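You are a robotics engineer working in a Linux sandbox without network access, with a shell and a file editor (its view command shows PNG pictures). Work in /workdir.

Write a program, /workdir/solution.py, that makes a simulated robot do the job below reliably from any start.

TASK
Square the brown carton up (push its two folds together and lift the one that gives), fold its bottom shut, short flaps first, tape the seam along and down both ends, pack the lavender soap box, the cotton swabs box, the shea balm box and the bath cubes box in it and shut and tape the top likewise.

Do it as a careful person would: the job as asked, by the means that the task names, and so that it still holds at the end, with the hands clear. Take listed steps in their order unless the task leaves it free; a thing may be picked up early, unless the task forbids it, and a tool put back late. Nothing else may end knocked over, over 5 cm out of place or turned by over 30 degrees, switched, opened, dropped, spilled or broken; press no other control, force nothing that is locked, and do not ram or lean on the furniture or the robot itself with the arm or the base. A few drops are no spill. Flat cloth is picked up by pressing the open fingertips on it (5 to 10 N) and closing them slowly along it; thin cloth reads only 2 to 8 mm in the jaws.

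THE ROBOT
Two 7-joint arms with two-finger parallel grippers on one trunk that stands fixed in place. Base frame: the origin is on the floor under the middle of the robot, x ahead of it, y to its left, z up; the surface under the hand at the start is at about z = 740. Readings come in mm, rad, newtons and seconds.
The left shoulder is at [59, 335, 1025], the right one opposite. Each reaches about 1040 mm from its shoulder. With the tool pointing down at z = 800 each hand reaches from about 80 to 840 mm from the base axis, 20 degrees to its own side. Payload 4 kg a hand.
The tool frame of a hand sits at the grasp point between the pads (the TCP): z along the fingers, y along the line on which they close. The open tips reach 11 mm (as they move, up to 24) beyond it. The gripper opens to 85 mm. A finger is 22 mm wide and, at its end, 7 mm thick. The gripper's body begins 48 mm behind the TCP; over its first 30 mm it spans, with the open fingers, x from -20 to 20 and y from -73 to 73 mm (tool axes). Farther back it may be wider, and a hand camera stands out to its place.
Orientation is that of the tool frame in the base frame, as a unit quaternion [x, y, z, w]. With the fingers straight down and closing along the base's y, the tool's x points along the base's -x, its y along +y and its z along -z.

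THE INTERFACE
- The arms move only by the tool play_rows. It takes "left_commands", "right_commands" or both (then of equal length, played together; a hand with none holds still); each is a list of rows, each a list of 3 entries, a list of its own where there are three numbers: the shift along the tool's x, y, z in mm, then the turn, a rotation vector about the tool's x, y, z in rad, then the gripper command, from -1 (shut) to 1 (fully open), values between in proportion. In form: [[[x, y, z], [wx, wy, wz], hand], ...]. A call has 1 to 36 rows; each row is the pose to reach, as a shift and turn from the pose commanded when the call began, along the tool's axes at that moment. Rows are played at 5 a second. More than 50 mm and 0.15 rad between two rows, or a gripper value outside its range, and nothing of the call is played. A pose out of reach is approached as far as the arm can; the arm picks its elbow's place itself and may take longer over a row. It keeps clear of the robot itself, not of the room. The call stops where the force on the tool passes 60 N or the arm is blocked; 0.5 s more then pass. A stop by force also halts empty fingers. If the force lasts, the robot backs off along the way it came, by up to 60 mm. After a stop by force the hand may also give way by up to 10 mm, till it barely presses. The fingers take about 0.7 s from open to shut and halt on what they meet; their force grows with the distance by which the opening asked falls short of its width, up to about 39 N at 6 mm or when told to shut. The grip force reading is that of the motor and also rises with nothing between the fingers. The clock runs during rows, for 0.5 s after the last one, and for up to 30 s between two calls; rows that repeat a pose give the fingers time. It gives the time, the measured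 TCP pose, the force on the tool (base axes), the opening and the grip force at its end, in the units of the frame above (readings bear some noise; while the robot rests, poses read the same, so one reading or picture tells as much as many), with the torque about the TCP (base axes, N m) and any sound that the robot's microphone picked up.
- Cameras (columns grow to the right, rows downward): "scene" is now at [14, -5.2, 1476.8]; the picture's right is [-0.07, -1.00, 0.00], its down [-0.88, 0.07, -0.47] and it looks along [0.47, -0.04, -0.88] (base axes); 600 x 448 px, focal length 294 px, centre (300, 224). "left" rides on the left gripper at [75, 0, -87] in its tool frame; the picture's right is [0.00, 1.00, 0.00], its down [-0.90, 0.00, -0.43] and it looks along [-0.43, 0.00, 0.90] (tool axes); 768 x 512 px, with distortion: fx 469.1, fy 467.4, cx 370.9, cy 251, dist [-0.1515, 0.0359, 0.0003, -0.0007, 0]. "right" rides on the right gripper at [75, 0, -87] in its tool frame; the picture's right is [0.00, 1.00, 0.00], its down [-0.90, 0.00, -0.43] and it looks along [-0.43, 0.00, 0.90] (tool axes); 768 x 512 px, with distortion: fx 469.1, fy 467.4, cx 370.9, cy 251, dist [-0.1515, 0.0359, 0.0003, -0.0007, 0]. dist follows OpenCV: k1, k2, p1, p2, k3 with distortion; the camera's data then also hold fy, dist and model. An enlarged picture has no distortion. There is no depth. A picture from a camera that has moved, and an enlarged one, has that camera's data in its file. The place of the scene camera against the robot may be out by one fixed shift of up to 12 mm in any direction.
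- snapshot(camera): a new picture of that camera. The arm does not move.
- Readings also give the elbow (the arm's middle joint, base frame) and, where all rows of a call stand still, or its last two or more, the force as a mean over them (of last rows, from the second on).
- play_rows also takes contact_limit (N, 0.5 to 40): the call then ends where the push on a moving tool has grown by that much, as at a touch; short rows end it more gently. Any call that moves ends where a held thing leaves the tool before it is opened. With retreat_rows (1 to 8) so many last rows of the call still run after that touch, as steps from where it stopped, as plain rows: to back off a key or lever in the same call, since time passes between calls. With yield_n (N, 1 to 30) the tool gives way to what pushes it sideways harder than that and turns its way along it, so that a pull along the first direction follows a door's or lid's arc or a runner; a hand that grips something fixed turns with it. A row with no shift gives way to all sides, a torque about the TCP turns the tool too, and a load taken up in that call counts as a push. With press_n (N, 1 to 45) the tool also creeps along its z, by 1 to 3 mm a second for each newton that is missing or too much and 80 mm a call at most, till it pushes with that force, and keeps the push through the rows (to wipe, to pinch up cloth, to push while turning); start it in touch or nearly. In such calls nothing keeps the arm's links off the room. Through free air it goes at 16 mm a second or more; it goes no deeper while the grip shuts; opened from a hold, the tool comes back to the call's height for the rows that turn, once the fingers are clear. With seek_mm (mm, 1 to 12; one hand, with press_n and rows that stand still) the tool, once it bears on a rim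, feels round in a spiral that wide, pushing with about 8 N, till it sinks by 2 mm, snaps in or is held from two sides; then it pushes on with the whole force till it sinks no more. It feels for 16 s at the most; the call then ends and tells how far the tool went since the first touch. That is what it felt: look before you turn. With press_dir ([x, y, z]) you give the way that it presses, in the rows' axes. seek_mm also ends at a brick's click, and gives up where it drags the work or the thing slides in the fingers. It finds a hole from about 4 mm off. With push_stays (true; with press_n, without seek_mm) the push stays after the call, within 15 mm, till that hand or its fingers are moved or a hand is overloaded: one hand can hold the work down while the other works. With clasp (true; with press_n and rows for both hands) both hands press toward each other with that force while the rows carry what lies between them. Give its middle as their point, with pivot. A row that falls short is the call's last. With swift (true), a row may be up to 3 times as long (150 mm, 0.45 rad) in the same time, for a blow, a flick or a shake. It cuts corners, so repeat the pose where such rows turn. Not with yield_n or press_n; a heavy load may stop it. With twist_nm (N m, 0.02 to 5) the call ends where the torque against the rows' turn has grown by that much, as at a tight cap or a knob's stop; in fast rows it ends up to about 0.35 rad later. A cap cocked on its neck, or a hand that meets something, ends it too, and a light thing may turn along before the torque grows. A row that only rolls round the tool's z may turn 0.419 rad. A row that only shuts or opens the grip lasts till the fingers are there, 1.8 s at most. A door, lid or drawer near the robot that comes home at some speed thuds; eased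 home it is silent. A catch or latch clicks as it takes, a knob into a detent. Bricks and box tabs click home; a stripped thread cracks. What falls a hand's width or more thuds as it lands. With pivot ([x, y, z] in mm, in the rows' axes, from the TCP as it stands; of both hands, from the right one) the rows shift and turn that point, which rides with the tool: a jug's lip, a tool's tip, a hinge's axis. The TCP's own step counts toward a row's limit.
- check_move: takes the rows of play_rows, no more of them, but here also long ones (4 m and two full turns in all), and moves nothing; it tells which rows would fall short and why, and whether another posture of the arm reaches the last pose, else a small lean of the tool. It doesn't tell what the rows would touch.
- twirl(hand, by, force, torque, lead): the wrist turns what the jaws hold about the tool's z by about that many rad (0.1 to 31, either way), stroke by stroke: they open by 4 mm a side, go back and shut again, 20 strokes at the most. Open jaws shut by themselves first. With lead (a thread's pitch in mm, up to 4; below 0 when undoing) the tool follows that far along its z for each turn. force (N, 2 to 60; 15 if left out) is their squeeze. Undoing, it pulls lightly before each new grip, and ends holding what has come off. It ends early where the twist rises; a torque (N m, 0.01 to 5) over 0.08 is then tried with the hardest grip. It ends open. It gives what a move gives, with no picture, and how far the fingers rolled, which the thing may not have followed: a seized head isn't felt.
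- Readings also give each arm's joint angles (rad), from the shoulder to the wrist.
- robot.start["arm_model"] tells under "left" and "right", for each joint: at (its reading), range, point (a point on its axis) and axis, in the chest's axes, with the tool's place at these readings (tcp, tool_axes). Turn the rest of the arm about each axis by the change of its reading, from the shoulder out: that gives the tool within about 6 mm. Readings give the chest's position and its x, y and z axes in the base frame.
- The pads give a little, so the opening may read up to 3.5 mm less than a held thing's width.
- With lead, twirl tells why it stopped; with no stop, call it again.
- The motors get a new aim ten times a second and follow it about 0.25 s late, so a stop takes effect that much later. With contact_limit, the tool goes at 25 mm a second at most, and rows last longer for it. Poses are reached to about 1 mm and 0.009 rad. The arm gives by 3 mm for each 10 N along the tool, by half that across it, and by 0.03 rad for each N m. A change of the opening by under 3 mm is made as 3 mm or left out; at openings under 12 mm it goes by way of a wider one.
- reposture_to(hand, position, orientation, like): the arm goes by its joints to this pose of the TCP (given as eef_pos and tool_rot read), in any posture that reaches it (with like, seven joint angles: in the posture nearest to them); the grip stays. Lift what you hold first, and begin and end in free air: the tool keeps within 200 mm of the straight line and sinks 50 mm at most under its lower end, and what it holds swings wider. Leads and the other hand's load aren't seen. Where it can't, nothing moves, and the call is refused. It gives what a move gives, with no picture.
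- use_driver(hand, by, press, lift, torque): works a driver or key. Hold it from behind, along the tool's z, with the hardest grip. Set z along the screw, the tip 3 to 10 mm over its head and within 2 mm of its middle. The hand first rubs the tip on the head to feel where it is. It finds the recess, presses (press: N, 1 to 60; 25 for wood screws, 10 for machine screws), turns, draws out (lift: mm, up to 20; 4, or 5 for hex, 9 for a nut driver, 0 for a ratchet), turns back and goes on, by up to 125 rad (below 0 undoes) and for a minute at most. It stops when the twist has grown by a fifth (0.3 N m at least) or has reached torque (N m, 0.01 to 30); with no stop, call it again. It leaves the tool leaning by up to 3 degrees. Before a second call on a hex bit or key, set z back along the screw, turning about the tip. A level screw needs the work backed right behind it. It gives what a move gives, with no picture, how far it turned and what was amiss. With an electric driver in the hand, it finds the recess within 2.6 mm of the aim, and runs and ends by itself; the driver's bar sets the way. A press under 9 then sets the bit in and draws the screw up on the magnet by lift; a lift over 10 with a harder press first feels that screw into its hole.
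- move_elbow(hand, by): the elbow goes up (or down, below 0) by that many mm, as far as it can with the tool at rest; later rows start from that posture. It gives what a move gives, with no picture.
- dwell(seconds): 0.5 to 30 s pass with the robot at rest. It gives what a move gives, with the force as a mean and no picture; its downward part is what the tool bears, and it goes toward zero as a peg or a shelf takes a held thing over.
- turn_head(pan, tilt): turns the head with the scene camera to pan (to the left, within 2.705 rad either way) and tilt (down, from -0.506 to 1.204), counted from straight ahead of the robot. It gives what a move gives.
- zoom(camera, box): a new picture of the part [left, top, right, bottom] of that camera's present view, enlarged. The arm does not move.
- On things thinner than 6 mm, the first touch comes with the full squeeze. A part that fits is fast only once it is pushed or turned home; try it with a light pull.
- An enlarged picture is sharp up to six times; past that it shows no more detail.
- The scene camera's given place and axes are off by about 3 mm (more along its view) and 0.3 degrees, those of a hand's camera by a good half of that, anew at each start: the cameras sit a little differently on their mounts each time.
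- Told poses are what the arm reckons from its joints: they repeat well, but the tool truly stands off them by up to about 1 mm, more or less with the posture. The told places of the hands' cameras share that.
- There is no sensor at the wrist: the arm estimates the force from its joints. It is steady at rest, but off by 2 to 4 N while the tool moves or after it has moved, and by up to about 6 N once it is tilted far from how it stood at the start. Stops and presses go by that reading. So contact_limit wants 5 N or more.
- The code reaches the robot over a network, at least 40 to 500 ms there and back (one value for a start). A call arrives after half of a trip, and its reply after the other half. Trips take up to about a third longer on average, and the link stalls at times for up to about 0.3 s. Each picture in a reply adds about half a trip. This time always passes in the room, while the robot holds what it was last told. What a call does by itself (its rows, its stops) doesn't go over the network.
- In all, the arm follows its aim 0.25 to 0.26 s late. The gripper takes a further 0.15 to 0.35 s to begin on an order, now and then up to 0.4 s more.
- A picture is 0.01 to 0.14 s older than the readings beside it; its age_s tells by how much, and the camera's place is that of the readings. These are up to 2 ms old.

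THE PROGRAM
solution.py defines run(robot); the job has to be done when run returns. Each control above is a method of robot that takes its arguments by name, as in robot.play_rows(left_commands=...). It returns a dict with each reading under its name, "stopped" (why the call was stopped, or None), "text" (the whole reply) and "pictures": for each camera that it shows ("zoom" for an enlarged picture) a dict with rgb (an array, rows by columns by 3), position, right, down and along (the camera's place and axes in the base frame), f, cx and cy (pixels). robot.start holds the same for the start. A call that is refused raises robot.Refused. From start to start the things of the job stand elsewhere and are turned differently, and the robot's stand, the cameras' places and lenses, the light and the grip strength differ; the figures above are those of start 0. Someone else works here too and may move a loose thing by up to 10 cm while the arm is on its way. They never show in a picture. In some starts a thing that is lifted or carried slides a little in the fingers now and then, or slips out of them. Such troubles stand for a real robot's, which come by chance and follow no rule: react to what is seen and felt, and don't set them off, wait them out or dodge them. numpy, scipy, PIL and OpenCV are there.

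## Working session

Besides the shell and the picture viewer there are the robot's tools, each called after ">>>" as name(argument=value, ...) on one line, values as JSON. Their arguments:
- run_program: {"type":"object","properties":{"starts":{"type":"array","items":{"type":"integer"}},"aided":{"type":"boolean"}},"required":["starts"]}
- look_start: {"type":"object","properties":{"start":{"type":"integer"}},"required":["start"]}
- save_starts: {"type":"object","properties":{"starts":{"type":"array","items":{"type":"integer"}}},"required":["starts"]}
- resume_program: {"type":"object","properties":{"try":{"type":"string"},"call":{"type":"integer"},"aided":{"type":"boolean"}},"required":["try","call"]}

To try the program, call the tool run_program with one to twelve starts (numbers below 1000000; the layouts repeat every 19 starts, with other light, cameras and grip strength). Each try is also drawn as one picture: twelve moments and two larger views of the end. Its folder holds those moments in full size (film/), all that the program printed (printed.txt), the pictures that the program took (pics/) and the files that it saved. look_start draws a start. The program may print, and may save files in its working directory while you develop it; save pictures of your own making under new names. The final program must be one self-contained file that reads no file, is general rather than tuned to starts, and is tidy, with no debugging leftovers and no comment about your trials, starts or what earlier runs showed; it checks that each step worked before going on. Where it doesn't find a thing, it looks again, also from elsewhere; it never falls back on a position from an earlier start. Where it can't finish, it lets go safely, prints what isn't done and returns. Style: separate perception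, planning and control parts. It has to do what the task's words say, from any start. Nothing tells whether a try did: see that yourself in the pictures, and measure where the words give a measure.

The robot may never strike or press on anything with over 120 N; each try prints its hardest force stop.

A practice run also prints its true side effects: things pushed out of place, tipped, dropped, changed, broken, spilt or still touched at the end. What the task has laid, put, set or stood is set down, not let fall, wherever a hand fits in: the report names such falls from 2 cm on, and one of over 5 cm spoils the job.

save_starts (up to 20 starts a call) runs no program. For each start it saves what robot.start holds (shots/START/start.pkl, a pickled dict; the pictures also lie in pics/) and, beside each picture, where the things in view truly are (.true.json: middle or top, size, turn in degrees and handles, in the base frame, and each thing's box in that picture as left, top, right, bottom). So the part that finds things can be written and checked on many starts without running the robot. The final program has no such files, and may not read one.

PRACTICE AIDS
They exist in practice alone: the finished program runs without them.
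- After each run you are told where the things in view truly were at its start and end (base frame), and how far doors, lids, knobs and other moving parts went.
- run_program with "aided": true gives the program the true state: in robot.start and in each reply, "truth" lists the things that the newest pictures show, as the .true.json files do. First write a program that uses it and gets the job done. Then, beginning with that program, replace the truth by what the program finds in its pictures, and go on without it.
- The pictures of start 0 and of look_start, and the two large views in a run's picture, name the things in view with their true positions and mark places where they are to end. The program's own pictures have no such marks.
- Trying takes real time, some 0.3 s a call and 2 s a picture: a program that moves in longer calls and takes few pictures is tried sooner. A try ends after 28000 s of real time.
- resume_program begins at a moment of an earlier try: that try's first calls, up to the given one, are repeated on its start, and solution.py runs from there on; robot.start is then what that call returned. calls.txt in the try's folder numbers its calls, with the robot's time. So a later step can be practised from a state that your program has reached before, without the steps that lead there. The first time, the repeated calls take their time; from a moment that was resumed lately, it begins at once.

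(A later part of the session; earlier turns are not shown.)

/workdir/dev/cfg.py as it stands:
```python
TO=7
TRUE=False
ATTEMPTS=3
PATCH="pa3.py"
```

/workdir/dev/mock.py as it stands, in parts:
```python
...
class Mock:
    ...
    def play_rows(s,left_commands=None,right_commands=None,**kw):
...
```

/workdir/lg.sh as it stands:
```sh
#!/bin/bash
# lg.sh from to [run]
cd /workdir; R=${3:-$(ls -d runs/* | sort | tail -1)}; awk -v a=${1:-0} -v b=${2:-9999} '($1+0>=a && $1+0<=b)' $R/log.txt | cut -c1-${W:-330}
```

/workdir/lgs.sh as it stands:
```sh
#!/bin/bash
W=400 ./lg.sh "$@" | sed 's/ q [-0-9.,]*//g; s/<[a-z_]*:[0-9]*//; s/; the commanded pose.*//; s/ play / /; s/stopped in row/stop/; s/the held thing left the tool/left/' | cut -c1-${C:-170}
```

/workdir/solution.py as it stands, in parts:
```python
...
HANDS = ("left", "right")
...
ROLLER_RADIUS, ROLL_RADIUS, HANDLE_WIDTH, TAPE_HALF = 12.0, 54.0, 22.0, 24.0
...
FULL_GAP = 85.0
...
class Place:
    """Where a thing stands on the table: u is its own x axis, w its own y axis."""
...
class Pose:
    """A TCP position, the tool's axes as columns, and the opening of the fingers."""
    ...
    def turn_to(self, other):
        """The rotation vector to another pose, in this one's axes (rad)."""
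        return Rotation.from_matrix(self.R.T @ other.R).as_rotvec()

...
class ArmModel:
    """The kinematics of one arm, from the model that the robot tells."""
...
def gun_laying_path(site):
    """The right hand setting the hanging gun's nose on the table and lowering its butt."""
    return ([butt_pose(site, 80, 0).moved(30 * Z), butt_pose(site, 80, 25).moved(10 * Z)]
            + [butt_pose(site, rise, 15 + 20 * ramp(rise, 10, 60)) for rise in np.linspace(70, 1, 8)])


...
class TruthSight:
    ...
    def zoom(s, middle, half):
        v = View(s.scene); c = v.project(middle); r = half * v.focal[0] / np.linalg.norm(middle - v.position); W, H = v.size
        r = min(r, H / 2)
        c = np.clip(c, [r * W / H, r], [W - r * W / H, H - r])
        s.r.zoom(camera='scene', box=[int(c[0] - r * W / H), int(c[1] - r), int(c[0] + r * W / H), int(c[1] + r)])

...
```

>>> run_program(starts=[202,206,208,197], aided=true)

```text
start 202: the program ran to its end; ended at 337 s after 130 calls; force stops 0; side effects: none; picture: runs/068_start202/film.png
truly, at the start (base frame, mm): brown carton middle [436.0, -191.0, 742.0], turned -91.0 degrees; lavender soap box middle [497.0, 135.0, 761.0], turned 134.0 degrees; brown carton inside top [391.0, -190.0, 818.0], turned -91.0 degrees; cotton swabs box middle [341.0, 109.0, 764.0], turned 134.0 degrees; shea balm box middle [435.0, 199.0, 764.0], turned 134.0 degrees; bath cubes box middle [403.0, 45.0, 762.0], turned 134.0 degrees; grey goods tray middle [419.0, 122.0, 746.0], turned 134.0 degrees; brown carton back wall middle [432.0, -341.0, 751.0], turned to 178.0 degrees (shut 90.0, open 0.0); brown carton back top flap middle [521.0, -343.0, 751.0], turned to 0.0 degrees (shut 90.0, open 0.0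); carton leaflet middle [693.0, -295.0, 873.0], turned -81.0 degrees; brown carton back bottom flap middle [343.0, -339.0, 751.0], turned to 0.0 degrees (shut 90.0, open 0.0); brown carton front top flap middle [525.0, -193.0, 742.0], turned to 0.0 degrees (shut 90.0, open 0.0); brown carton left wall middle [437.0, -156.0, 748.0], turned to 2.0 degrees (shut 90.0, open 0.0); brown carton left top flap middle [521.0, -158.0, 748.0], turned to 0.0 degrees (shut 90.0, open 0.0); brown carton front bottom flap middle [347.0, -189.0, 742.0], turned to 0.0 degrees (shut 90.0, open 0.0); brown carton left bottom flap middle [352.0, -154.0, 748.0], turned to 0.0 degrees (shut 90.0, open 0.0)
truly, at the end (base frame, mm): brown carton middle [343.0, -136.0, 866.0], turned -134.0 degrees; lavender soap box middle [497.0, 135.0, 761.0], turned 134.0 degrees; brown carton inside top [398.0, -190.0, 911.0], turned -134.0 degrees; cotton swabs box middle [341.0, 109.0, 764.0], turned 134.0 degrees; shea balm box middle [435.0, 199.0, 764.0], turned 134.0 degrees; bath cubes box middle [403.0, 45.0, 762.0], turned 134.0 degrees; red tape gun middle [449.0, -539.0, 789.0], turned -59.0 degrees; brown carton back bottom flap middle [434.0, -225.0, 944.0], turned to 44.3 degrees (shut 90.0, open 0.0); brown carton right bottom flap middle [346.0, -243.0, 916.0], turned to 86.6 degrees (shut 90.0, open 0.0); brown carton right wall middle [320.0, -270.0, 866.0], turned to 89.9 degrees (shut 90.0, open 0.0); brown carton back wall middle [453.0, -244.0, 866.0], turned to 90.1 degrees (shut 90.0, open 0.0); grey goods tray middle [419.0, 122.0, 746.0], turned 134.0 degrees; brown carton right top flap middle [320.0, -270.0, 782.0], turned to -0.0 degrees (shut 90.0, open 0.0); brown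 carton back top flap middle [452.0, -244.0, 778.0], turned to 1.1 degrees (shut 90.0, open 0.0); brown carton front bottom flap middle [363.0, -156.0, 943.0], turned to 46.6 degrees (shut 90.0, open 0.0); carton leaflet middle [693.0, -295.0, 873.0], turned -81.0 degrees
truly, parts that move: brown carton back wall turns from 90 (shut) to 0 (open) degrees: 178 at the start, 45 to 178 on the way, 90.1 at the end; brown carton back top flap turns from 90 (shut) to 0 (open) degrees: 0 at the start, -0.2 to 1.1 on the way, 1.1 at the end; brown carton back bottom flap turns from 90 (shut) to 0 (open) degrees: 0 at the start, -0.4 to 87 on the way, 44.3 at the end; brown carton front top flap turns from 90 (shut) to 0 (open) degrees: 0 at the start, 0 to 2.6 on the way, 1.4 at the end; brown carton left wall turns from 90 (shut) to 0 (open) degrees: 2 at the start, 2 to 135 on the way, 89.9 at the end; brown carton left top flap turns from 90 (shut) to 0 (open) degrees: 0 at the start, 0 to 0 on the way, 0 at the end; brown carton front bottom flap turns from 90 (shut) to 0 (open) degrees: 0 at the start, 0 to 84.9 on the way, 46.6 at the end; brown carton left bottom flap turns from 90 (shut) to 0 (open) degrees: 0 at the start, 0 to 92.9 on the way, 86.6 at the end
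6    > carton (429 -183 -91.5) tube 2 [0, 0, 0] err [-8.1 -6.9 -0.5] [e0.37 c0.65 n136 s33 [ 429.2 -182.8  -91.5] 0.2s]
Could not tape the bottom at attempt 1: the right hand has lost its hold.
TROUBLE call 110 the right hand has lost its hold ['_flip:12', 'move:1711', '_check_loads:1596']
Could not tape the bottom at attempt 2: the tape gun is not to be seen.
TROUBLE call 118 the tape gun is not to be seen ['find_gun:2099', 'g:2625', 'find_gun:1042']
Could not tape the bottom at attempt 3: the tape gun is not to be seen.
TROUBLE call 126 the tape gun is not to be seen ['find_gun:2099', 'g:2625', 'find_gun:1042']
FAILED Trouble gave up: tape the bottom ['run:2678']
s4=73 s5=94 447s real

start 206: the program ran to its end; ended at 502 s after 196 calls; force stops 0; side effects: none; picture: runs/068_start206/film.png
truly, at the start (base frame, mm): brown carton middle [404.0, -85.0, 742.0], turned -92.0 degrees; lavender soap box middle [359.0, 231.0, 761.0], turned -79.0 degrees; brown carton inside top [359.0, -83.0, 818.0], turned -92.0 degrees; cotton swabs box middle [504.0, 168.0, 764.0], turned -79.0 degrees; shea balm box middle [376.0, 143.0, 764.0], turned -79.0 degrees; bath cubes box middle [486.0, 257.0, 762.0], turned -79.0 degrees; brown carton back top flap middle [488.0, -238.0, 751.0], turned to 0.0 degrees (shut 90.0, open 0.0); brown carton back wall middle [399.0, -235.0, 751.0], turned to 178.0 degrees (shut 90.0, open 0.0); brown carton front top flap middle [493.0, -88.0, 742.0], turned to 0.0 degrees (shut 90.0, open 0.0); brown carton left top flap middle [490.0, -53.0, 748.0], turned to 0.0 degrees (shut 90.0, open 0.0); brown carton left wall middle [405.0, -50.0, 748.0], turned to 2.0 degrees (shut 90.0, open 0.0); grey goods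 tray middle [431.0, 200.0, 746.0], turned -79.0 degrees; brown carton back bottom flap middle [310.0, -232.0, 751.0], turned to 0.0 degrees (shut 90.0, open 0.0); carton leaflet middle [789.0, -207.0, 873.0], turned -106.0 degrees; brown carton front bottom flap middle [315.0, -82.0, 742.0], turned to 0.0 degrees (shut 90.0, open 0.0); brown carton left bottom flap middle [320.0, -47.0, 748.0], turned to 0.0 degrees (shut 90.0, open 0.0)
truly, at the end (base frame, mm): brown carton middle [407.0, -24.0, 866.0], turned -145.0 degrees; lavender soap box middle [359.0, 231.0, 761.0], turned -79.0 degrees; brown carton inside top [451.0, -87.0, 911.0], turned -145.0 degrees; cotton swabs box middle [504.0, 168.0, 764.0], turned -79.0 degrees; shea balm box middle [376.0, 143.0, 764.0], turned -79.0 degrees; bath cubes box middle [486.0, 257.0, 762.0], turned -79.0 degrees; red tape gun middle [442.0, -465.0, 769.0], turned 16.0 degrees; grey goods tray middle [431.0, 200.0, 746.0], turned -79.0 degrees; brown carton left bottom flap middle [511.0, -44.0, 913.0], turned to 89.8 degrees (shut 90.0, open 0.0); brown carton left wall middle [543.0, -22.0, 866.0], turned to 89.8 degrees (shut 90.0, open 0.0); brown carton right bottom flap middle [391.0, -129.0, 913.0], turned to 89.8 degrees (shut 90.0, open 0.0); brown carton right wall middle [360.0, -151.0, 866.0], turned to 89.8 degrees (shut 90.0, open 0.0); brown carton back wall middle [495.0, -150.0, 866.0], turned to 90.2 degrees (shut 90.0, open 0.0); brown carton front bottom flap middle [429.0, -55.0, 917.0], turned to 90.1 degrees (shut 90.0, open 0.0); brown carton back bottom flap middle [473.0, -118.0, 917.0], turned to 90.0 degrees (shut 90.0, open 0.0); brown carton front top flap middle [407.0, -24.0, 778.0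], turned to 1.0 degrees (shut 90.0, open 0.0)
truly, parts that move: brown carton back top flap turns from 90 (shut) to 0 (open) degrees: 0 at the start, 0 to 1.7 on the way, 1.5 at the end; brown carton back wall turns from 90 (shut) to 0 (open) degrees: 178 at the start, 45 to 178 on the way, 90.2 at the end; brown carton front top flap turns from 90 (shut) to 0 (open) degrees: 0 at the start, 0 to 2.3 on the way, 1 at the end; brown carton left top flap turns from 90 (shut) to 0 (open) degrees: 0 at the start, 0 to 0 on the way, -0 at the end; brown carton left wall turns from 90 (shut) to 0 (open) degrees: 2 at the start, 2 to 135 on the way, 89.8 at the end; brown carton back bottom flap turns from 90 (shut) to 0 (open) degrees: 0 at the start, 0 to 90.1 on the way, 90 at the end; brown carton front bottom flap turns from 90 (shut) to 0 (open) degrees: 0 at the start, 0 to 90.1 on the way, 90.1 at the end; brown carton left bottom flap turns from 90 (shut) to 0 (open) degrees: 0 at the start, 0 to 91.1 on the way, 89.8 at the end
flip 100 True ([536.0, -452.0, 767.0], -60.0, 175) site Place(x=np.float64(532.25), y=np.float64(-454.0), yaw=-60)
target 116 Place(x=438.6533771083615, y=-503.46160119056754, yaw=-15.899303666035532)
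s6=194 s7=196 671s real

start 208: the program ran to its end; ended at 296 s after 115 calls; force stops 0; side effects: none; picture: runs/068_start208/film.png
truly, at the start (base frame, mm): brown carton middle [476.0, -121.0, 742.0], turned -84.0 degrees; lavender soap box middle [624.0, 176.0, 761.0], turned 95.0 degrees; brown carton inside top [432.0, -126.0, 818.0], turned -84.0 degrees; cotton swabs box middle [486.0, 254.0, 764.0], turned 95.0 degrees; shea balm box middle [616.0, 266.0, 764.0], turned 95.0 degrees; bath cubes box middle [494.0, 164.0, 762.0], turned 95.0 degrees; brown carton left wall middle [472.0, -86.0, 748.0], turned to 2.0 degrees (shut 90.0, open 0.0); brown carton left bottom flap middle [388.0, -96.0, 748.0], turned to 0.0 degrees (shut 90.0, open 0.0); brown carton front bottom flap middle [388.0, -131.0, 742.0], turned to 0.0 degrees (shut 90.0, open 0.0); brown carton left top flap middle [557.0, -76.0, 748.0], turned to 0.0 degrees (shut 90.0, open 0.0); brown carton front top flap middle [565.0, -111.0, 742.0], turned to 0.0 degrees (shut 90.0, open 0.0); brown carton back wall middle [493.0, -270.0, 751.0], turned to 178.0 degrees (shut 90.0, open 0.0); brown carton back bottom flap middle [405.0, -280.0, 751.0], turned to 0.0 degrees (shut 90.0, open 0.0); grey goods tray middle [555.0, 215.0, 746.0], turned 95.0 degrees; brown carton back top flap middle [582.0, -260.0, 751.0], turned to 0.0 degrees (shut 90.0, open 0.0); carton leaflet middle [769.0, -221.0, 873.0], turned -86.0 degrees
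truly, at the end (base frame, mm): brown carton middle [405.0, -16.0, 866.0], turned -145.0 degrees; lavender soap box middle [624.0, 176.0, 761.0], turned 95.0 degrees; cotton swabs box middle [486.0, 254.0, 764.0], turned 95.0 degrees; shea balm box middle [616.0, 266.0, 764.0], turned 95.0 degrees; bath cubes box middle [494.0, 164.0, 762.0], turned 95.0 degrees; red tape gun middle [393.0, -488.0, 789.0], turned -20.0 degrees; grey goods tray middle [555.0, 215.0, 746.0], turned 95.0 degrees; brown carton front bottom flap middle [421.0, -38.0, 943.0], turned to 46.4 degrees (shut 90.0, open 0.0); brown carton left bottom flap middle [510.0, -36.0, 916.0], turned to 86.5 degrees (shut 90.0, open 0.0); brown carton left wall middle [541.0, -13.0, 866.0], turned to 90.0 degrees (shut 90.0, open 0.0); brown carton back bottom flap middle [479.0, -119.0, 945.0], turned to 43.7 degrees (shut 90.0, open 0.0); brown carton right bottom flap middle [390.0, -121.0, 915.0], turned to 86.7 degrees (shut 90.0, open 0.0); brown carton right wall middle [359.0, -143.0, 866.0], turned to 90.0 degrees (shut 90.0, open 0.0); brown carton back wall middle [495.0, -141.0, 866.0], turned to 90.0 degrees (shut 90.0, open 0.0); brown carton left top flap middle [541.0, -13.0, 782.0], turned to 0.0 degrees (shut 90.0, open 0.0); brown carton front top flap middle [406.0, -17.0, 778.0], turned to 1.6 degrees (shut 90.0, open 0.0)
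truly, parts that move: brown carton left wall turns from 90 (shut) to 0 (open) degrees: 2 at the start, 2 to 135 on the way, 90 at the end; brown carton left bottom flap turns from 90 (shut) to 0 (open) degrees: 0 at the start, 0 to 92 on the way, 86.5 at the end; brown carton front bottom flap turns from 90 (shut) to 0 (open) degrees: 0 at the start, 0 to 84.6 on the way, 46.4 at the end; brown carton left top flap turns from 90 (shut) to 0 (open) degrees: 0 at the start, 0 to 0 on the way, 0 at the end; brown carton front top flap turns from 90 (shut) to 0 (open) degrees: 0 at the start, 0 to 2.7 on the way, 1.6 at the end; brown carton back wall turns from 90 (shut) to 0 (open) degrees: 178 at the start, 45 to 178 on the way, 90 at the end; brown carton back bottom flap turns from 90 (shut) to 0 (open) degrees: 0 at the start, -0.1 to 85.4 on the way, 43.7 at the end; brown carton back top flap turns from 90 (shut) to 0 (open) degrees: 0 at the start, -0.1 to 1.8 on the way, 1.5 at the end
7    > carton (472 -112 -83.2) tube 2 [0, 0, 0] err [-9.3 -2.8  0.8] [e0.34 c0.50 n135 s20 [ 472.2 -112.   -83.2] 0.2s]
Could not tape the bottom at attempt 1: the right hand has lost its hold.
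TROUBLE call 95 the right hand has lost its hold ['_flip:12', 'move:1711', '_check_loads:1596']
Could not tape the bottom at attempt 2: the tape gun is not to be seen.
TROUBLE call 103 the tape gun is not to be seen ['find_gun:2099', 'g:2625', 'find_gun:1042']
Could not tape the bottom at attempt 3: the tape gun is not to be seen.
TROUBLE call 111 the tape gun is not to be seen ['find_gun:2099', 'g:2625', 'find_gun:1042']
FAILED Trouble gave up: tape the bottom ['run:2678']
s4=61 s5=81 385s real

start 197: the program ran to its end; ended at 483 s after 199 calls; force stops 0; side effects: none; picture: runs/068_start197/film.png
truly, at the start (base frame, mm): lavender soap box middle [486.0, 177.0, 761.0], turned 64.0 degrees; brown carton inside top [328.0, -101.0, 818.0], turned -67.0 degrees; cotton swabs box middle [410.0, 315.0, 764.0], turned 64.0 degrees; shea balm box middle [526.0, 257.0, 764.0], turned 64.0 degrees; bath cubes box middle [370.0, 234.0, 762.0], turned 64.0 degrees; brown carton back top flap middle [509.0, -186.0, 751.0], turned to 0.0 degrees (shut 90.0, open 0.0); grey goods tray middle [448.0, 246.0, 746.0], turned 64.0 degrees; brown carton front top flap middle [450.0, -48.0, 742.0], turned to 0.0 degrees (shut 90.0, open 0.0); brown carton left top flap middle [433.0, -17.0, 748.0], turned to 0.0 degrees (shut 90.0, open 0.0); brown carton back wall middle [428.0, -221.0, 751.0], turned to 178.0 degrees (shut 90.0, open 0.0); brown carton left wall middle [355.0, -51.0, 748.0], turned to 2.0 degrees (shut 90.0, open 0.0); carton leaflet middle [684.0, -152.0, 873.0], turned -84.0 degrees; brown carton back bottom flap middle [346.0, -256.0, 751.0], turned to 0.0 degrees (shut 90.0, open 0.0); brown carton front bottom flap middle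 [287.0, -118.0, 742.0], turned to 0.0 degrees (shut 90.0, open 0.0); brown carton left bottom flap middle [277.0, -84.0, 748.0], turned to 0.0 degrees (shut 90.0, open 0.0)
truly, at the end (base frame, mm): brown carton middle [362.0, -68.0, 866.0], turned -134.0 degrees; lavender soap box middle [486.0, 177.0, 761.0], turned 64.0 degrees; brown carton inside top [417.0, -122.0, 911.0], turned -134.0 degrees; cotton swabs box middle [410.0, 315.0, 764.0], turned 64.0 degrees; shea balm box middle [526.0, 257.0, 764.0], turned 64.0 degrees; bath cubes box middle [370.0, 234.0, 762.0], turned 64.0 degrees; red tape gun middle [416.0, -502.0, 769.0], turned -16.0 degrees; grey goods tray middle [448.0, 246.0, 746.0], turned 64.0 degrees; brown carton right wall middle [339.0, -202.0, 866.0], turned to 89.8 degrees (shut 90.0, open 0.0); brown carton right bottom flap middle [365.0, -175.0, 913.0], turned to 89.8 degrees (shut 90.0, open 0.0); brown carton back wall middle [472.0, -176.0, 866.0], turned to 90.2 degrees (shut 90.0, open 0.0); brown carton back bottom flap middle [445.0, -149.0, 917.0], turned to 90.1 degrees (shut 90.0, open 0.0); brown carton right top flap middle [339.0, -202.0, 782.0], turned to -0.0 degrees (shut 90.0, open 0.0); brown carton left wall middle [495.0, -42.0, 866.0], turned to 89.8 degrees (shut 90.0, open 0.0); brown carton left bottom flap middle [468.0, -70.0, 913.0], turned to 89.8 degrees (shut 90.0, open 0.0); brown carton back top flap middle [471.0, -175.0, 778.0], turned to 1.4 degrees (shut 90.0, open 0.0)
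truly, parts that move: brown carton back top flap turns from 90 (shut) to 0 (open) degrees: 0 at the start, 0 to 1.4 on the way, 1.4 at the end; brown carton front top flap turns from 90 (shut) to 0 (open) degrees: 0 at the start, -0.3 to 2.2 on the way, 0.9 at the end; brown carton left top flap turns from 90 (shut) to 0 (open) degrees: 0 at the start, 0 to 0 on the way, 0 at the end; brown carton back wall turns from 90 (shut) to 0 (open) degrees: 178 at the start, 45 to 178 on the way, 90.2 at the end; brown carton left wall turns from 90 (shut) to 0 (open) degrees: 2 at the start, 2 to 135 on the way, 89.8 at the end; brown carton back bottom flap turns from 90 (shut) to 0 (open) degrees: 0 at the start, -0.2 to 90.1 on the way, 90.1 at the end; brown carton front bottom flap turns from 90 (shut) to 0 (open) degrees: 0 at the start, 0 to 90.2 on the way, 90.1 at the end; brown carton left bottom flap turns from 90 (shut) to 0 (open) degrees: 0 at the start, 0 to 92.3 on the way, 89.8 at the end
flip 102 True ([505.0, -498.0, 767.0], -60.0, 176) site Place(x=np.float64(507.75), y=np.float64(-503.0), yaw=-60)
target 118 Place(x=394.00542682485195, y=-565.3930677739233, yaw=-67.2691119995813)
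s6=197 s7=199 664s real
```

```bash
cd /workdir && C=220 ./lgs.sh 100 114 runs/068_start202; C=220 ./lgs.sh 86 98 runs/068_start208; ls runs/068_start202/pics | tail -12
```

```text
100 256s hover_over_gun:2111 |r 336,-566,833 e 0.3,0.3,-0.7 F -0,-0,1
101 0s snap hover_over_gun:2112 BBF=44 FBF=46 RBF=86 BTF=1 FTF=1 RTF=0 BW=90 RW=89 F[343.0, -136.0, 866.0] y-134.0 t90
102 260s move tape:28 by 222 |r 335,-566,833 e -0.1,0.4,-0.7 F 0,-1,-0
103 262s grip_handle:2117 |r 250,-561,816 e -0.3,0.3,0.5 F 0,-0,0
104 264s grip_handle:2118 |r 250,-561,771 e -0.5,0.7,-0.2 F 0,-2,1
105 266s grip_handle:2120 |r 250,-561,771 e -0.7,0.4,-0.2 F -0,-1,1 op 22.1/10 T 0.31,0.10,-0.02
106 272s tape:28 |r 394,-568,1085 e -0.4,0.1,-0.6 F -1,0,-4 op 22.1/14 T -0.10,-0.12,0.17
107 275s move tape:28 by 45 |r 395,-568,1085 e -0.2,0.4,-0.3 F 0,-0,-3 op 22.1/14 T -0.04,0.14,0.11
108 279s tape:28 |r 567,-634,1081 e -0.7,-0.4,-0.3 F 0,-1,-4 op 22.1/14 T 0.05,0.02,0.11
109 281s move tape:28 by 30 |r 568,-634,1081 e 0.0,-0.1,-0.1 F -0,0,-4 op 22.1/14 T -0.02,-0.14,0.09
110 285s tape:28 |r 508,-532,1000 e 0.0,0.0,0.0 F -1,-0,0 T 0.04,-0.17,0.31 ## stop 21 (right hand): left
111 286s withdraw:1851 |l 460,340,1064 e 0.0,0.1,-0.3 F 1,-1,-1
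112 289s withdraw:1851 |r 501,-518,1034 e 0.9,0.1,-1.0 F -1,-0,-0 T -0.02,-0.16,0.40
113 292s aside:1858 |l 460,340,1035 e 0.4,0.0,0.3 F -1,0,-0 |r 431,-520,1034 e 1.1,-0.5,-1.2 F 0,-0,0
114 0s zoom look:1864 BBF=44 FBF=46 RBF=86 BTF=1 RTF=0 BW=90 RW=89 F[343.0, -136.0, 866.0] y-134.0 t90
86 0s snap hover_over_gun:2112 BBF=43 FBF=46 LBF=86 RBF=86 BTF=1 RTF=0 BW=90 RW=90 F[405.0, -16.0, 866.0] y-145.0 t90
87 224s hover_over_gun:2111 |r 403,-456,834 e -0.1,-0.3,0.5 F -1,2,-0
88 0s snap hover_over_gun:2112 BBF=43 FBF=46 LBF=86 RBF=86 BTF=1 RTF=0 BW=90 RW=90 F[405.0, -16.0, 866.0] y-145.0 t90
89 227s grip_handle:2117 |r 318,-447,817 e -0.1,0.0,0.7 F -1,-0,-0
90 230s grip_handle:2118 |r 319,-447,771 e 0.5,-0.7,-0.1 F -2,1,1
91 232s grip_handle:2120 |r 318,-447,771 e 0.3,-0.7,-0.1 F -2,1,1 op 21.8/13 T -0.20,-0.21,-0.04
92 238s tape:28 |r 462,-461,1086 e 0.3,0.6,0.3 F -0,2,-4 op 21.8/14 T -0.39,-0.14,0.16
93 242s tape:28 |r 567,-548,1081 e 0.9,0.4,0.1 F -2,1,-4 op 21.8/14 T -0.11,-0.45,-0.04
94 244s move tape:28 by 63 |r 566,-548,1081 e 0.5,0.7,0.1 F -1,0,-5 op 21.8/14 T -0.09,-0.16,0.01
95 245s tape:28 |r 566,-549,1066 e 0.0,0.0,0.0 F -3,-1,1 T 0.21,-0.43,0.21 ## stop 6 (right hand): left
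96 246s withdraw:1851 |l 460,340,1066 e -0.2,-0.1,-0.1 F -1,0,0
97 248s withdraw:1851 |r 566,-539,1094 e -0.1,0.1,0.2 F -2,-0,1 T 0.09,-0.19,-0.16
98 252s aside:1858 |l 460,340,1035 e -0.3,0.3,-0.3 F -2,-1,1 |r 429,-520,1035 e -1.0,-0.5,-0.4 F -2,1,1
149_scene.json
149_scene.png
154_zoom.json
154_zoom.png
155_zoom.json
155_zoom.png
156_right.json
156_right.png
158_scene.json
158_scene.png
162_scene.json
162_scene.png
```

View /workdir/runs/068_start208/film.png

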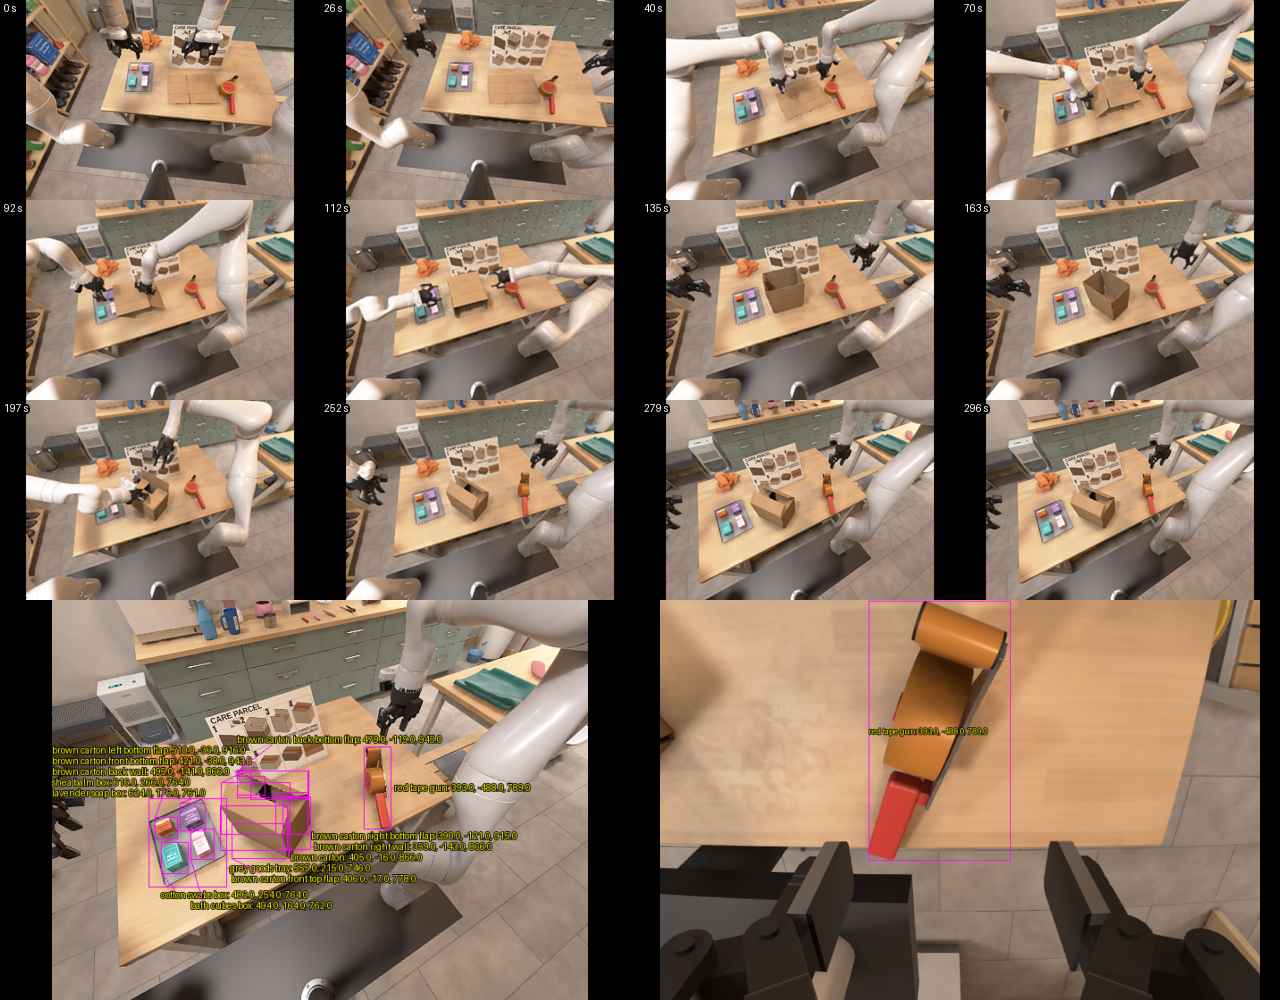

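```bash
cd /workdir && grep -a -l "right hand has lost" runs/0[4-6]*/printed.txt; echo; C=200 ./lgs.sh 100 112 runs/067_start202; echo; C=200 ./lgs.sh 116 135 runs/068_start206; grep -a -n "^95 \|^94 " runs/068_start208/log.txt | cut -c1-600; ls runs/068_start208 runs/068_start208/film
```

```text
runs/056_start26/printed.txt
runs/056_start8/printed.txt
runs/059_start109/printed.txt
runs/062_start205/printed.txt
runs/066_start190/printed.txt
runs/068_start202/printed.txt
runs/068_start208/printed.txt

100 0s snap hover_over_gun:2105 BBF=43 FBF=48 RBF=86 BTF=1 FTF=1 RTF=0 BW=90 RW=89 F[344.0, -134.0, 866.0] y-134.0 t90
101 257s grip_handle:2110 |r 249,-560,816 e -0.7,0.8,0.1 F -1,-1,-0
102 259s grip_handle:2111 |r 250,-561,772 e 0.4,0.2,0.6 F 0,0,1
103 261s grip_handle:2113 |r 250,-561,771 e 0.4,0.3,0.4 F 0,0,0 op 22.1/15 T -0.13,-0.15,0.06
104 268s tape:28 |r 395,-568,1086 e 0.6,-0.1,0.1 F -0,0,-5 op 22.1/14 T -0.01,0.05,0.13
105 270s move tape:28 by 100 |r 394,-568,1086 e 0.1,0.0,0.3 F 0,-1,-5 op 22.1/14 T 0.19,0.11,0.07
106 274s tape:28 |r 568,-634,1081 e 0.1,-0.2,-0.3 F -0,0,-3 op 22.1/14 T -0.04,-0.16,0.17
107 276s move tape:28 by 31 |r 568,-634,1081 e -0.1,0.0,0.0 F 1,0,-4 op 22.1/14 T -0.16,0.12,0.08
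108 284s tape:28 |r 461,-449,877 e 0.1,-0.2,-0.3 F -1,-0,-1 op 22.1/15 T 0.01,-0.30,0.23
109 287s tape:28 |r 452,-431,777 e 1.8,-0.4,6.0 F -1,-1,14 op 22.1/14 T 0.04,-0.03,0.25
110 290s tape:28 |r 452,-431,777 e 1.8,-0.2,6.3 F -1,-1,0
111 291s tape:28 |r 450,-430,921 e -0.5,0.4,-0.1 F -1,-0,0
112 295s aside:1851 |r 430,-520,1035 e 0.2,0.3,-0.2 F 0,-1,1

116 312s aside:1858 |r 430,-520,1035 e -0.2,0.5,0.1 F -0,-0,0
117 0s zoom find_gun:2099 BBF=42 FBF=49 LBF=87 RBF=86 FTF=1 BW=90 LW=89 RW=89 F[407.0, -23.0, 866.0] y-145.0 t90
118 315s hover_over_gun:2111 |r 392,-507,924 e -0.2,0.0,0.1 F -0,0,1
119 0s snap hover_over_gun:2112 BBF=42 FBF=49 LBF=87 RBF=86 BTF=1 RTF=0 BW=90 RW=89 F[407.0, -23.0, 866.0] y-145.0 t90
120 318s hover_over_gun:2111 |r 390,-504,924 e -0.2,-0.2,0.1 F -0,-1,0
121 0s snap hover_over_gun:2112 BBF=42 FBF=49 LBF=87 RBF=86 BTF=1 RTF=0 BW=90 RW=89 F[407.0, -23.0, 866.0] y-145.0 t90
122 321s hover_over_gun:2111 |r 390,-503,834 e -0.2,0.3,0.0 F 0,-0,2
123 0s snap hover_over_gun:2112 BBF=42 FBF=49 LBF=87 RBF=86 BTF=1 RTF=0 BW=90 RW=89 F[407.0, -23.0, 866.0] y-145.0 t90
124 324s grip_handle:2117 |r 319,-448,816 e -0.3,-0.2,-0.3 F 0,-1,1
125 326s grip_handle:2118 |r 319,-447,770 e 0.1,0.2,-0.6 F -0,-0,1
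126 329s grip_handle:2120 |r 319,-447,771 e -0.0,-0.0,-0.4 F -0,-1,1 op 21.9/9 T 0.04,0.09,0.02
127 335s turn_gun_over:2130 |r 457,-489,1086 e -0.2,0.4,0.1 F -1,-1,-2 op 21.9/8 T 0.24,-0.18,0.11
128 338s move turn_gun_over:2131 by 58 |r 457,-489,1086 e -0.1,0.5,0.2 F 0,1,-4 op 21.9/8 T -0.01,0.09,0.12
129 344s turn_gun_over:2131 |r 571,-552,1080 e 0.3,0.8,-0.7 F 0,2,-4 op 21.9/8 T -0.30,0.10,0.07
130 345s move turn_gun_over:2132 by 27 |r 571,-553,1081 e 0.5,0.7,0.0 F -0,1,-3 op 21.9/9 T -0.11,0.06,0.02
131 353s turn_gun_over:2134 |r 464,-369,880 e -0.5,-0.0,-0.1 F -1,-0,0 op 22.7/10 T -0.06,0.25,-0.07
132 357s turn_gun_over:2134 |r 453,-350,777 e -0.2,0.1,1.3 F -2,-1,6 op 21.9/8 T 0.20,0.15,-0.07
133 359s turn_gun_over:2135 |r 453,-350,778 e -0.3,-0.1,1.6 F -1,-1,2
134 361s turn_gun_over:2136 |r 453,-349,926 e -0.4,0.4,0.0 F -1,-0,0
135 365s aside:1858 |r 430,-520,1035 e 0.2,0.0,0.1 F -0,2,1
111:94 244s move tape:28<do:1828 by 63 |r 566,-548,1081 e 0.5,0.7,0.1 F -1,0,-5 op 21.8/14 T -0.09,-0.16,0.01 q -0.7,0.7,-0.8,0.9,0.5,1.7,1.7
112:95 245s play tape:28<do:1828 |r 566,-549,1066 e 0.0,0.0,0.0 F -3,-1,1 T 0.21,-0.43,0.21 q -0.6,0.6,-0.7,1.1,0.7,1.5,1.5 ## stopped in row 6 (right hand): the held thing left the tool; the commanded pose is now the measured one
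runs/068_start208:
calls.txt
film
film.png
log.txt
marks.txt
pics
printed.txt
s1.pkl
s2.pkl
s3.pkl
s4.pkl
s5.pkl
shot_006.pkl
shot_007.pkl
shot_009.pkl
shot_010.pkl
shot_011.pkl
shot_014.pkl
shot_018.pkl
shot_035.pkl
shot_039.pkl
shot_048.pkl
shot_051.pkl
shot_059.pkl
shot_060.pkl
shot_062.pkl
shot_064.pkl
shot_081.pkl
shot_082.pkl
shot_084.pkl
shot_086.pkl
shot_088.pkl
shot_099.pkl
shot_100.pkl
shot_101.pkl
shot_103.pkl
shot_107.pkl
shot_108.pkl
shot_109.pkl
shot_111.pkl
shot_115.pkl
solution.py

runs/068_start208/film:
00_0s.png
01_26s.png
02_40s.png
03_70s.png
04_92s.png
05_112s.png
06_135s.png
07_163s.png
08_197s.png
09_252s.png
10_279s.png
11_296s.png
```

```bash
cd /workdir && grep -a -E "^ *(9[0-6])[ .:]" runs/068_start208/calls.txt | cut -c1-300; sed -n '/^def run/,$p' dev/h.py | head -80
```

```text
90 229.5 s play_rows
91 231.5 s play_rows
92 237.9 s play_rows
93 241.7 s play_rows
94 243.8 s move_elbow
95 245.3 s play_rows
96 246.5 s play_rows
def run(robot):
    global Sight
    if CFG['TRUE']: Sight = TruthSight
    elif 'watch' in globals(): watch(Sight)
    saved = pickle.load(open('/workdir/runs/' + CFG['RESUME'], 'rb')) if robot.start['time_s'] > 0 else None
    start = saved['start'] if saved else {k: v for k, v in robot.start.items()}
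    proxy = Proxy(robot, start, saved['calls'] if saved else 0)
    job = proxy.job = Job(proxy)
    first = 0
    if saved:
        job.__dict__.update(thaw(saved['job'])); job.sight.__dict__.update(thaw(saved['sight']))
        job.arms.told, job.arms.held, job.arms.reading, job.planner.table, first = thaw(saved['told']), saved['held'], robot.start, job.sight.table, saved['step']
    if CFG.get('PATCH'):
        globals().update(job=job, arms=job.arms, robot=proxy); exec(open('/workdir/dev/' + CFG['PATCH']).read(), globals())
    t0, marks, let_go = time.time(), [], job.let_go

    def loud():
        e = sys.exc_info()[1]
        print(f'TROUBLE call {proxy.n}', str(e)[:150], [f'{f.name}:{f.lineno}' for f in traceback.extract_tb(e.__traceback__)][1:][-3:])
        let_go()
    job.let_go = loud
    job.ATTEMPTS = CFG.get('ATTEMPTS', 3)
    try:
        for k, (name, step) in list(enumerate(job.steps()))[first:CFG['TO']]:
            if not job.do(name, step): raise Trouble('gave up: ' + name)
            keep = lambda o, skip: freeze({a: b for a, b in o.__dict__.items() if a not in skip})
            pickle.dump(dict(start=start, calls=proxy.n, step=k + 1, told=freeze(job.arms.told), held=job.arms.held,
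                             job=keep(job, ('arms', 'sight', 'planner', 'let_go')), sight=keep(job.sight, ('r', 'robot', 'arms', 'models'))), open(f's{k + 1}.pkl', 'wb'))
            marks.append(f's{k + 1}={proxy.n}')
        if CFG['EXTRA']:
            globals().update(job=job, arms=job.arms, robot=proxy); exec(open('/workdir/dev/' + CFG['EXTRA']).read(), globals())
    except Exception as e:
        print('FAILED', type(e).__name__, e, [f'{f.name}:{f.lineno}' for f in traceback.extract_tb(e.__traceback__)][-6:])
        proxy.snapshot(camera='scene')
    proxy.flush()
    open('marks.txt', 'w').write(' '.join(marks))
    print(*marks[-2:], f'{time.time() - t0:.0f}s real')
```

```bash
cd /workdir && cat $(ls dev/s/*.py | sort) > solution.py && cat >> solution.py <<'EOF'


def run(robot):
    import pickle
    models = {h: ArmModel(robot.start, h) for h in HANDS} if "arm_model" in robot.start else None
    r = robot.snapshot(camera="right")
    def show(tag, r):
        t = [x for x in r.get("truth", []) if "gun" in str(x)]
        print(tag, r["right_eef_pos"], r["right_opening"], r["right_gripper_force"], r["right_ft_force"], r["right_torque"], r["stopped"], t)
    show("start", r)
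    show("scene", robot.zoom(camera="scene", box=[400, 40, 600, 240]))
    pose = Pose(np.array(robot.start["right_eef_pos"], float), Rotation.from_quat(robot.start["right_tool_rot"]).as_matrix(), 0)
    for k in range(6):
        g = 2 * (HANDLE_WIDTH - 3) / FULL_GAP - 1
        r = robot.play_rows(right_commands=[[[0, 0, 3.3], [0, 0.0727, 0], g]])
        show(k, r)
        show("  pic", robot.snapshot(camera="right"))
EOF
python3 - <<'EOF'
exec(open('/workdir/dev/p.py').read())
s=Place(500,-500,-60); d=gun_laying_path(s); print(d[0].turn_to(d[1])*1000, d[0].R.T@(d[1].p-d[0].p), HANDLE_WIDTH)
EOF
```

```text
[  -0.  -436.3    0. ] [ 0.  0. 20.] 22.0
```

```bash
cd /workdir && sed -i 's/\[0, 0.0727, 0\]/[0, -0.0727, 0]/' solution.py
```

```text
(no output)
```

>>> resume_program(try="068_start208", call=94, aided=true)

```text
start 208: the program crashed; ended at 244 s after 1 calls; force stops 0; side effects: wp gun is still touched; picture: runs/069_start208/film.png
truly, at the start (base frame, mm): brown carton middle [476.0, -121.0, 742.0], turned -84.0 degrees; lavender soap box middle [624.0, 176.0, 761.0], turned 95.0 degrees; brown carton inside top [432.0, -126.0, 818.0], turned -84.0 degrees; cotton swabs box middle [486.0, 254.0, 764.0], turned 95.0 degrees; shea balm box middle [616.0, 266.0, 764.0], turned 95.0 degrees; bath cubes box middle [494.0, 164.0, 762.0], turned 95.0 degrees; brown carton left wall middle [472.0, -86.0, 748.0], turned to 2.0 degrees (shut 90.0, open 0.0); brown carton left bottom flap middle [388.0, -96.0, 748.0], turned to 0.0 degrees (shut 90.0, open 0.0); brown carton front bottom flap middle [388.0, -131.0, 742.0], turned to 0.0 degrees (shut 90.0, open 0.0); brown carton left top flap middle [557.0, -76.0, 748.0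], turned to 0.0 degrees (shut 90.0, open 0.0); brown carton front top flap middle [565.0, -111.0, 742.0], turned to 0.0 degrees (shut 90.0, open 0.0); brown carton back wall middle [493.0, -270.0, 751.0], turned to 178.0 degrees (shut 90.0, open 0.0); brown carton back bottom flap middle [405.0, -280.0, 751.0], turned to 0.0 degrees (shut 90.0, open 0.0); grey goods tray middle [555.0, 215.0, 746.0], turned 95.0 degrees; brown carton back top flap middle [582.0, -260.0, 751.0], turned to 0.0 degrees (shut 90.0, open 0.0); carton leaflet middle [769.0, -221.0, 873.0], turned -86.0 degrees
truly, at the end (base frame, mm): brown carton middle [405.0, -16.0, 866.0], turned -145.0 degrees; lavender soap box middle [624.0, 176.0, 761.0], turned 95.0 degrees; brown carton inside top [450.0, -78.0, 911.0], turned -145.0 degrees; cotton swabs box middle [486.0, 254.0, 764.0], turned 95.0 degrees; shea balm box middle [616.0, 266.0, 764.0], turned 95.0 degrees; bath cubes box middle [494.0, 164.0, 762.0], turned 95.0 degrees; red tape gun middle [553.0, -537.0, 938.0], turned -76.0 degrees; grey goods tray middle [555.0, 215.0, 746.0], turned 95.0 degrees; brown carton front bottom flap middle [421.0, -38.0, 943.0], turned to 46.4 degrees (shut 90.0, open 0.0); brown carton left bottom flap middle [510.0, -36.0, 916.0], turned to 86.5 degrees (shut 90.0, open 0.0); brown carton left wall middle [541.0, -13.0, 866.0], turned to 90.0 degrees (shut 90.0, open 0.0); brown carton left top flap middle [541.0, -13.0, 782.0], turned to 0.0 degrees (shut 90.0, open 0.0); brown carton front top flap middle [406.0, -17.0, 778.0], turned to 1.6 degrees (shut 90.0, open 0.0)
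truly, parts that move: brown carton left wall turns from 90 (shut) to 0 (open) degrees: 2 at the start, 2 to 135 on the way, 90 at the end; brown carton left bottom flap turns from 90 (shut) to 0 (open) degrees: 0 at the start, 0 to 92 on the way, 86.5 at the end; brown carton front bottom flap turns from 90 (shut) to 0 (open) degrees: 0 at the start, 0 to 84.6 on the way, 46.4 at the end; brown carton left top flap turns from 90 (shut) to 0 (open) degrees: 0 at the start, 0 to 0 on the way, 0 at the end; brown carton front top flap turns from 90 (shut) to 0 (open) degrees: 0 at the start, 0 to 2.7 on the way, 1.6 at the end; brown carton back wall turns from 90 (shut) to 0 (open) degrees: 178 at the start, 45 to 178 on the way, 90 at the end; brown carton back bottom flap turns from 90 (shut) to 0 (open) degrees: 0 at the start, -0.1 to 85.4 on the way, 43.7 at the end; brown carton back top flap turns from 90 (shut) to 0 (open) degrees: 0 at the start, -0.1 to 1.8 on the way, 1.5 at the end
Traceback (most recent call last):
  File "solution.py", line 2389, in run
    show("start", r)
    ~~~~^^^^^^^^^^^^
  File "solution.py", line 2388, in show
    print(tag, r["right_eef_pos"], r["right_opening"], r["right_gripper_force"], r["right_ft_force"], r["right_torque"], r["stopped"], t)
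               ~^^^^^^^^^^^^^^^^^
KeyError: 'right_eef_pos'
```

```bash
cd /workdir && sed -i 's/print(tag, r\["right_eef_pos"\].*/print(tag, *[r.get("right_" + k) for k in ("eef_pos", "opening", "gripper_force", "ft_force", "torque")], r.get("stopped"), [{k: x[k] for k in x if k in ("centre", "middle", "turn", "tilt", "yaw", "handles")} for x in t])/' solution.py; tail -14 solution.py
```

```text
    import pickle
    models = {h: ArmModel(robot.start, h) for h in HANDS} if "arm_model" in robot.start else None
    r = robot.snapshot(camera="right")
    def show(tag, r):
        t = [x for x in r.get("truth", []) if "gun" in str(x)]
        print(tag, *[r.get("right_" + k) for k in ("eef_pos", "opening", "gripper_force", "ft_force", "torque")], r.get("stopped"), [{k: x[k] for k in x if k in ("centre", "middle", "turn", "tilt", "yaw", "handles")} for x in t])
    show("start", r)
    show("scene", robot.zoom(camera="scene", box=[400, 40, 600, 240]))
    pose = Pose(np.array(robot.start["right_eef_pos"], float), Rotation.from_quat(robot.start["right_tool_rot"]).as_matrix(), 0)
    for k in range(6):
        g = 2 * (HANDLE_WIDTH - 3) / FULL_GAP - 1
        r = robot.play_rows(right_commands=[[[0, 0, 3.3], [0, -0.0727, 0], g]])
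        show(k, r)
        show("  pic", robot.snapshot(camera="right"))
```

>>> resume_program(try="068_start208", call=94, aided=true)

```text
start 208: the program ran to its end; ended at 250 s after 14 calls; force stops 0; side effects: none; picture: runs/070_start208/film.png
truly, at the start (base frame, mm): brown carton middle [476.0, -121.0, 742.0], turned -84.0 degrees; lavender soap box middle [624.0, 176.0, 761.0], turned 95.0 degrees; brown carton inside top [432.0, -126.0, 818.0], turned -84.0 degrees; cotton swabs box middle [486.0, 254.0, 764.0], turned 95.0 degrees; shea balm box middle [616.0, 266.0, 764.0], turned 95.0 degrees; bath cubes box middle [494.0, 164.0, 762.0], turned 95.0 degrees; brown carton left wall middle [472.0, -86.0, 748.0], turned to 2.0 degrees (shut 90.0, open 0.0); brown carton left bottom flap middle [388.0, -96.0, 748.0], turned to 0.0 degrees (shut 90.0, open 0.0); brown carton front bottom flap middle [388.0, -131.0, 742.0], turned to 0.0 degrees (shut 90.0, open 0.0); brown carton left top flap middle [557.0, -76.0, 748.0], turned to 0.0 degrees (shut 90.0, open 0.0); brown carton front top flap middle [565.0, -111.0, 742.0], turned to 0.0 degrees (shut 90.0, open 0.0); brown carton back wall middle [493.0, -270.0, 751.0], turned to 178.0 degrees (shut 90.0, open 0.0); brown carton back bottom flap middle [405.0, -280.0, 751.0], turned to 0.0 degrees (shut 90.0, open 0.0); grey goods tray middle [555.0, 215.0, 746.0], turned 95.0 degrees; brown carton back top flap middle [582.0, -260.0, 751.0], turned to 0.0 degrees (shut 90.0, open 0.0); carton leaflet middle [769.0, -221.0, 873.0], turned -86.0 degrees
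truly, at the end (base frame, mm): brown carton middle [405.0, -16.0, 866.0], turned -145.0 degrees; lavender soap box middle [624.0, 176.0, 761.0], turned 95.0 degrees; cotton swabs box middle [486.0, 254.0, 764.0], turned 95.0 degrees; shea balm box middle [616.0, 266.0, 764.0], turned 95.0 degrees; bath cubes box middle [494.0, 164.0, 762.0], turned 95.0 degrees; grey goods tray middle [555.0, 215.0, 746.0], turned 95.0 degrees; red tape gun middle [362.0, -499.0, 769.0], turned -50.0 degrees; brown carton front bottom flap middle [421.0, -38.0, 943.0], turned to 46.4 degrees (shut 90.0, open 0.0); brown carton left bottom flap middle [510.0, -36.0, 916.0], turned to 86.5 degrees (shut 90.0, open 0.0); brown carton front top flap middle [406.0, -17.0, 778.0], turned to 1.6 degrees (shut 90.0, open 0.0)
truly, parts that move: brown carton left wall turns from 90 (shut) to 0 (open) degrees: 2 at the start, 2 to 2 on the way, 2 at the end; brown carton left bottom flap turns from 90 (shut) to 0 (open) degrees: 0 at the start, 0 to 86.5 on the way, 86.5 at the end; brown carton front bottom flap turns from 90 (shut) to 0 (open) degrees: 0 at the start, 0 to 46.4 on the way, 46.4 at the end; brown carton left top flap turns from 90 (shut) to 0 (open) degrees: 0 at the start, 0 to 0 on the way, 0 at the end; brown carton front top flap turns from 90 (shut) to 0 (open) degrees: 0 at the start, 0 to 1.6 on the way, 1.6 at the end; brown carton back wall turns from 90 (shut) to 0 (open) degrees: 178 at the start, 178 to 178 on the way, 178 at the end; brown carton back bottom flap turns from 90 (shut) to 0 (open) degrees: 0 at the start, 0 to 0 on the way, 0 at the end; brown carton back top flap turns from 90 (shut) to 0 (open) degrees: 0 at the start, 0 to 0 on the way, 0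 at the end
start None None None None None None [{'centre': [553.0, -537.0, 938.0], 'yaw': -76.0, 'tilt': 97, 'handles': [[567.0, -525.0, 1031.0]]}]
scene None None None None None None [{'centre': [553.0, -537.0, 938.0], 'yaw': -76.0, 'tilt': 97, 'handles': [[567.0, -525.0, 1031.0]]}]
0 [566.4, -548.9, 1078.7] 21.8 14.1 [-1.7, 0.3, -4.0] [0.12, -0.35, 0.0] None [{'centre': [553.0, -547.0, 935.0], 'yaw': -81.0, 'tilt': 101, 'handles': [[567.0, -529.0, 1027.0]]}]
  pic None None None None None None [{'centre': [553.0, -546.0, 935.0], 'yaw': -81.0, 'tilt': 101, 'handles': [[567.0, -528.0, 1027.0]]}]
1 [566.3, -549.2, 1075.2] 21.8 14.5 [-2.9, -0.9, -2.6] [0.19, -0.53, 0.17] None [{'centre': [553.0, -550.0, 931.0], 'yaw': -82.0, 'tilt': 102, 'handles': [[567.0, -531.0, 1023.0]]}]
  pic None None None None None None [{'centre': [552.0, -550.0, 931.0], 'yaw': -82.0, 'tilt': 102, 'handles': [[567.0, -531.0, 1023.0]]}]
2 [566.0, -549.7, 1072.7] 18.3 0.0 [-3.1, 0.0, 0.7] [-0.06, -0.32, 0.11] stopped in row 1 (right hand): the held thing left the tool; the commanded pose is now the measured one [{'centre': [380.0, -490.0, 777.0], 'yaw': -55.0, 'tilt': 9, 'handles': [[313.0, -423.0, 782.0]]}]
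  pic None None None None None None [{'centre': [373.0, -490.0, 772.0], 'yaw': -56.0, 'tilt': 3, 'handles': [[306.0, -423.0, 772.0]]}]
3 [565.6, -551.1, 1069.4] 18.3 0.0 [-2.2, 0.6, 1.5] [0.07, -0.18, -0.05] None [{'centre': [362.0, -499.0, 769.0], 'yaw': -50.0, 'tilt': 0, 'handles': [[288.0, -439.0, 769.0]]}]
  pic None None None None None None [{'centre': [362.0, -499.0, 769.0], 'yaw': -50.0, 'tilt': 0, 'handles': [[288.0, -439.0, 769.0]]}]
4 [565.5, -551.9, 1066.8] 18.3 0.0 [-1.4, -0.7, 2.0] [0.26, -0.23, 0.1] None [{'centre': [362.0, -499.0, 769.0], 'yaw': -50.0, 'tilt': 0, 'handles': [[288.0, -439.0, 769.0]]}]
  pic None None None None None None [{'centre': [362.0, -499.0, 769.0], 'yaw': -50.0, 'tilt': 0, 'handles': [[288.0, -439.0, 769.0]]}]
5 [566.3, -552.8, 1063.6] 18.3 0.1 [-1.5, -0.8, 1.2] [0.15, -0.23, -0.05] None [{'centre': [362.0, -499.0, 769.0], 'yaw': -50.0, 'tilt': 0, 'handles': [[288.0, -439.0, 769.0]]}]
  pic None None None None None None [{'centre': [362.0, -499.0, 769.0], 'yaw': -50.0, 'tilt': 0, 'handles': [[288.0, -439.0, 769.0]]}]
```

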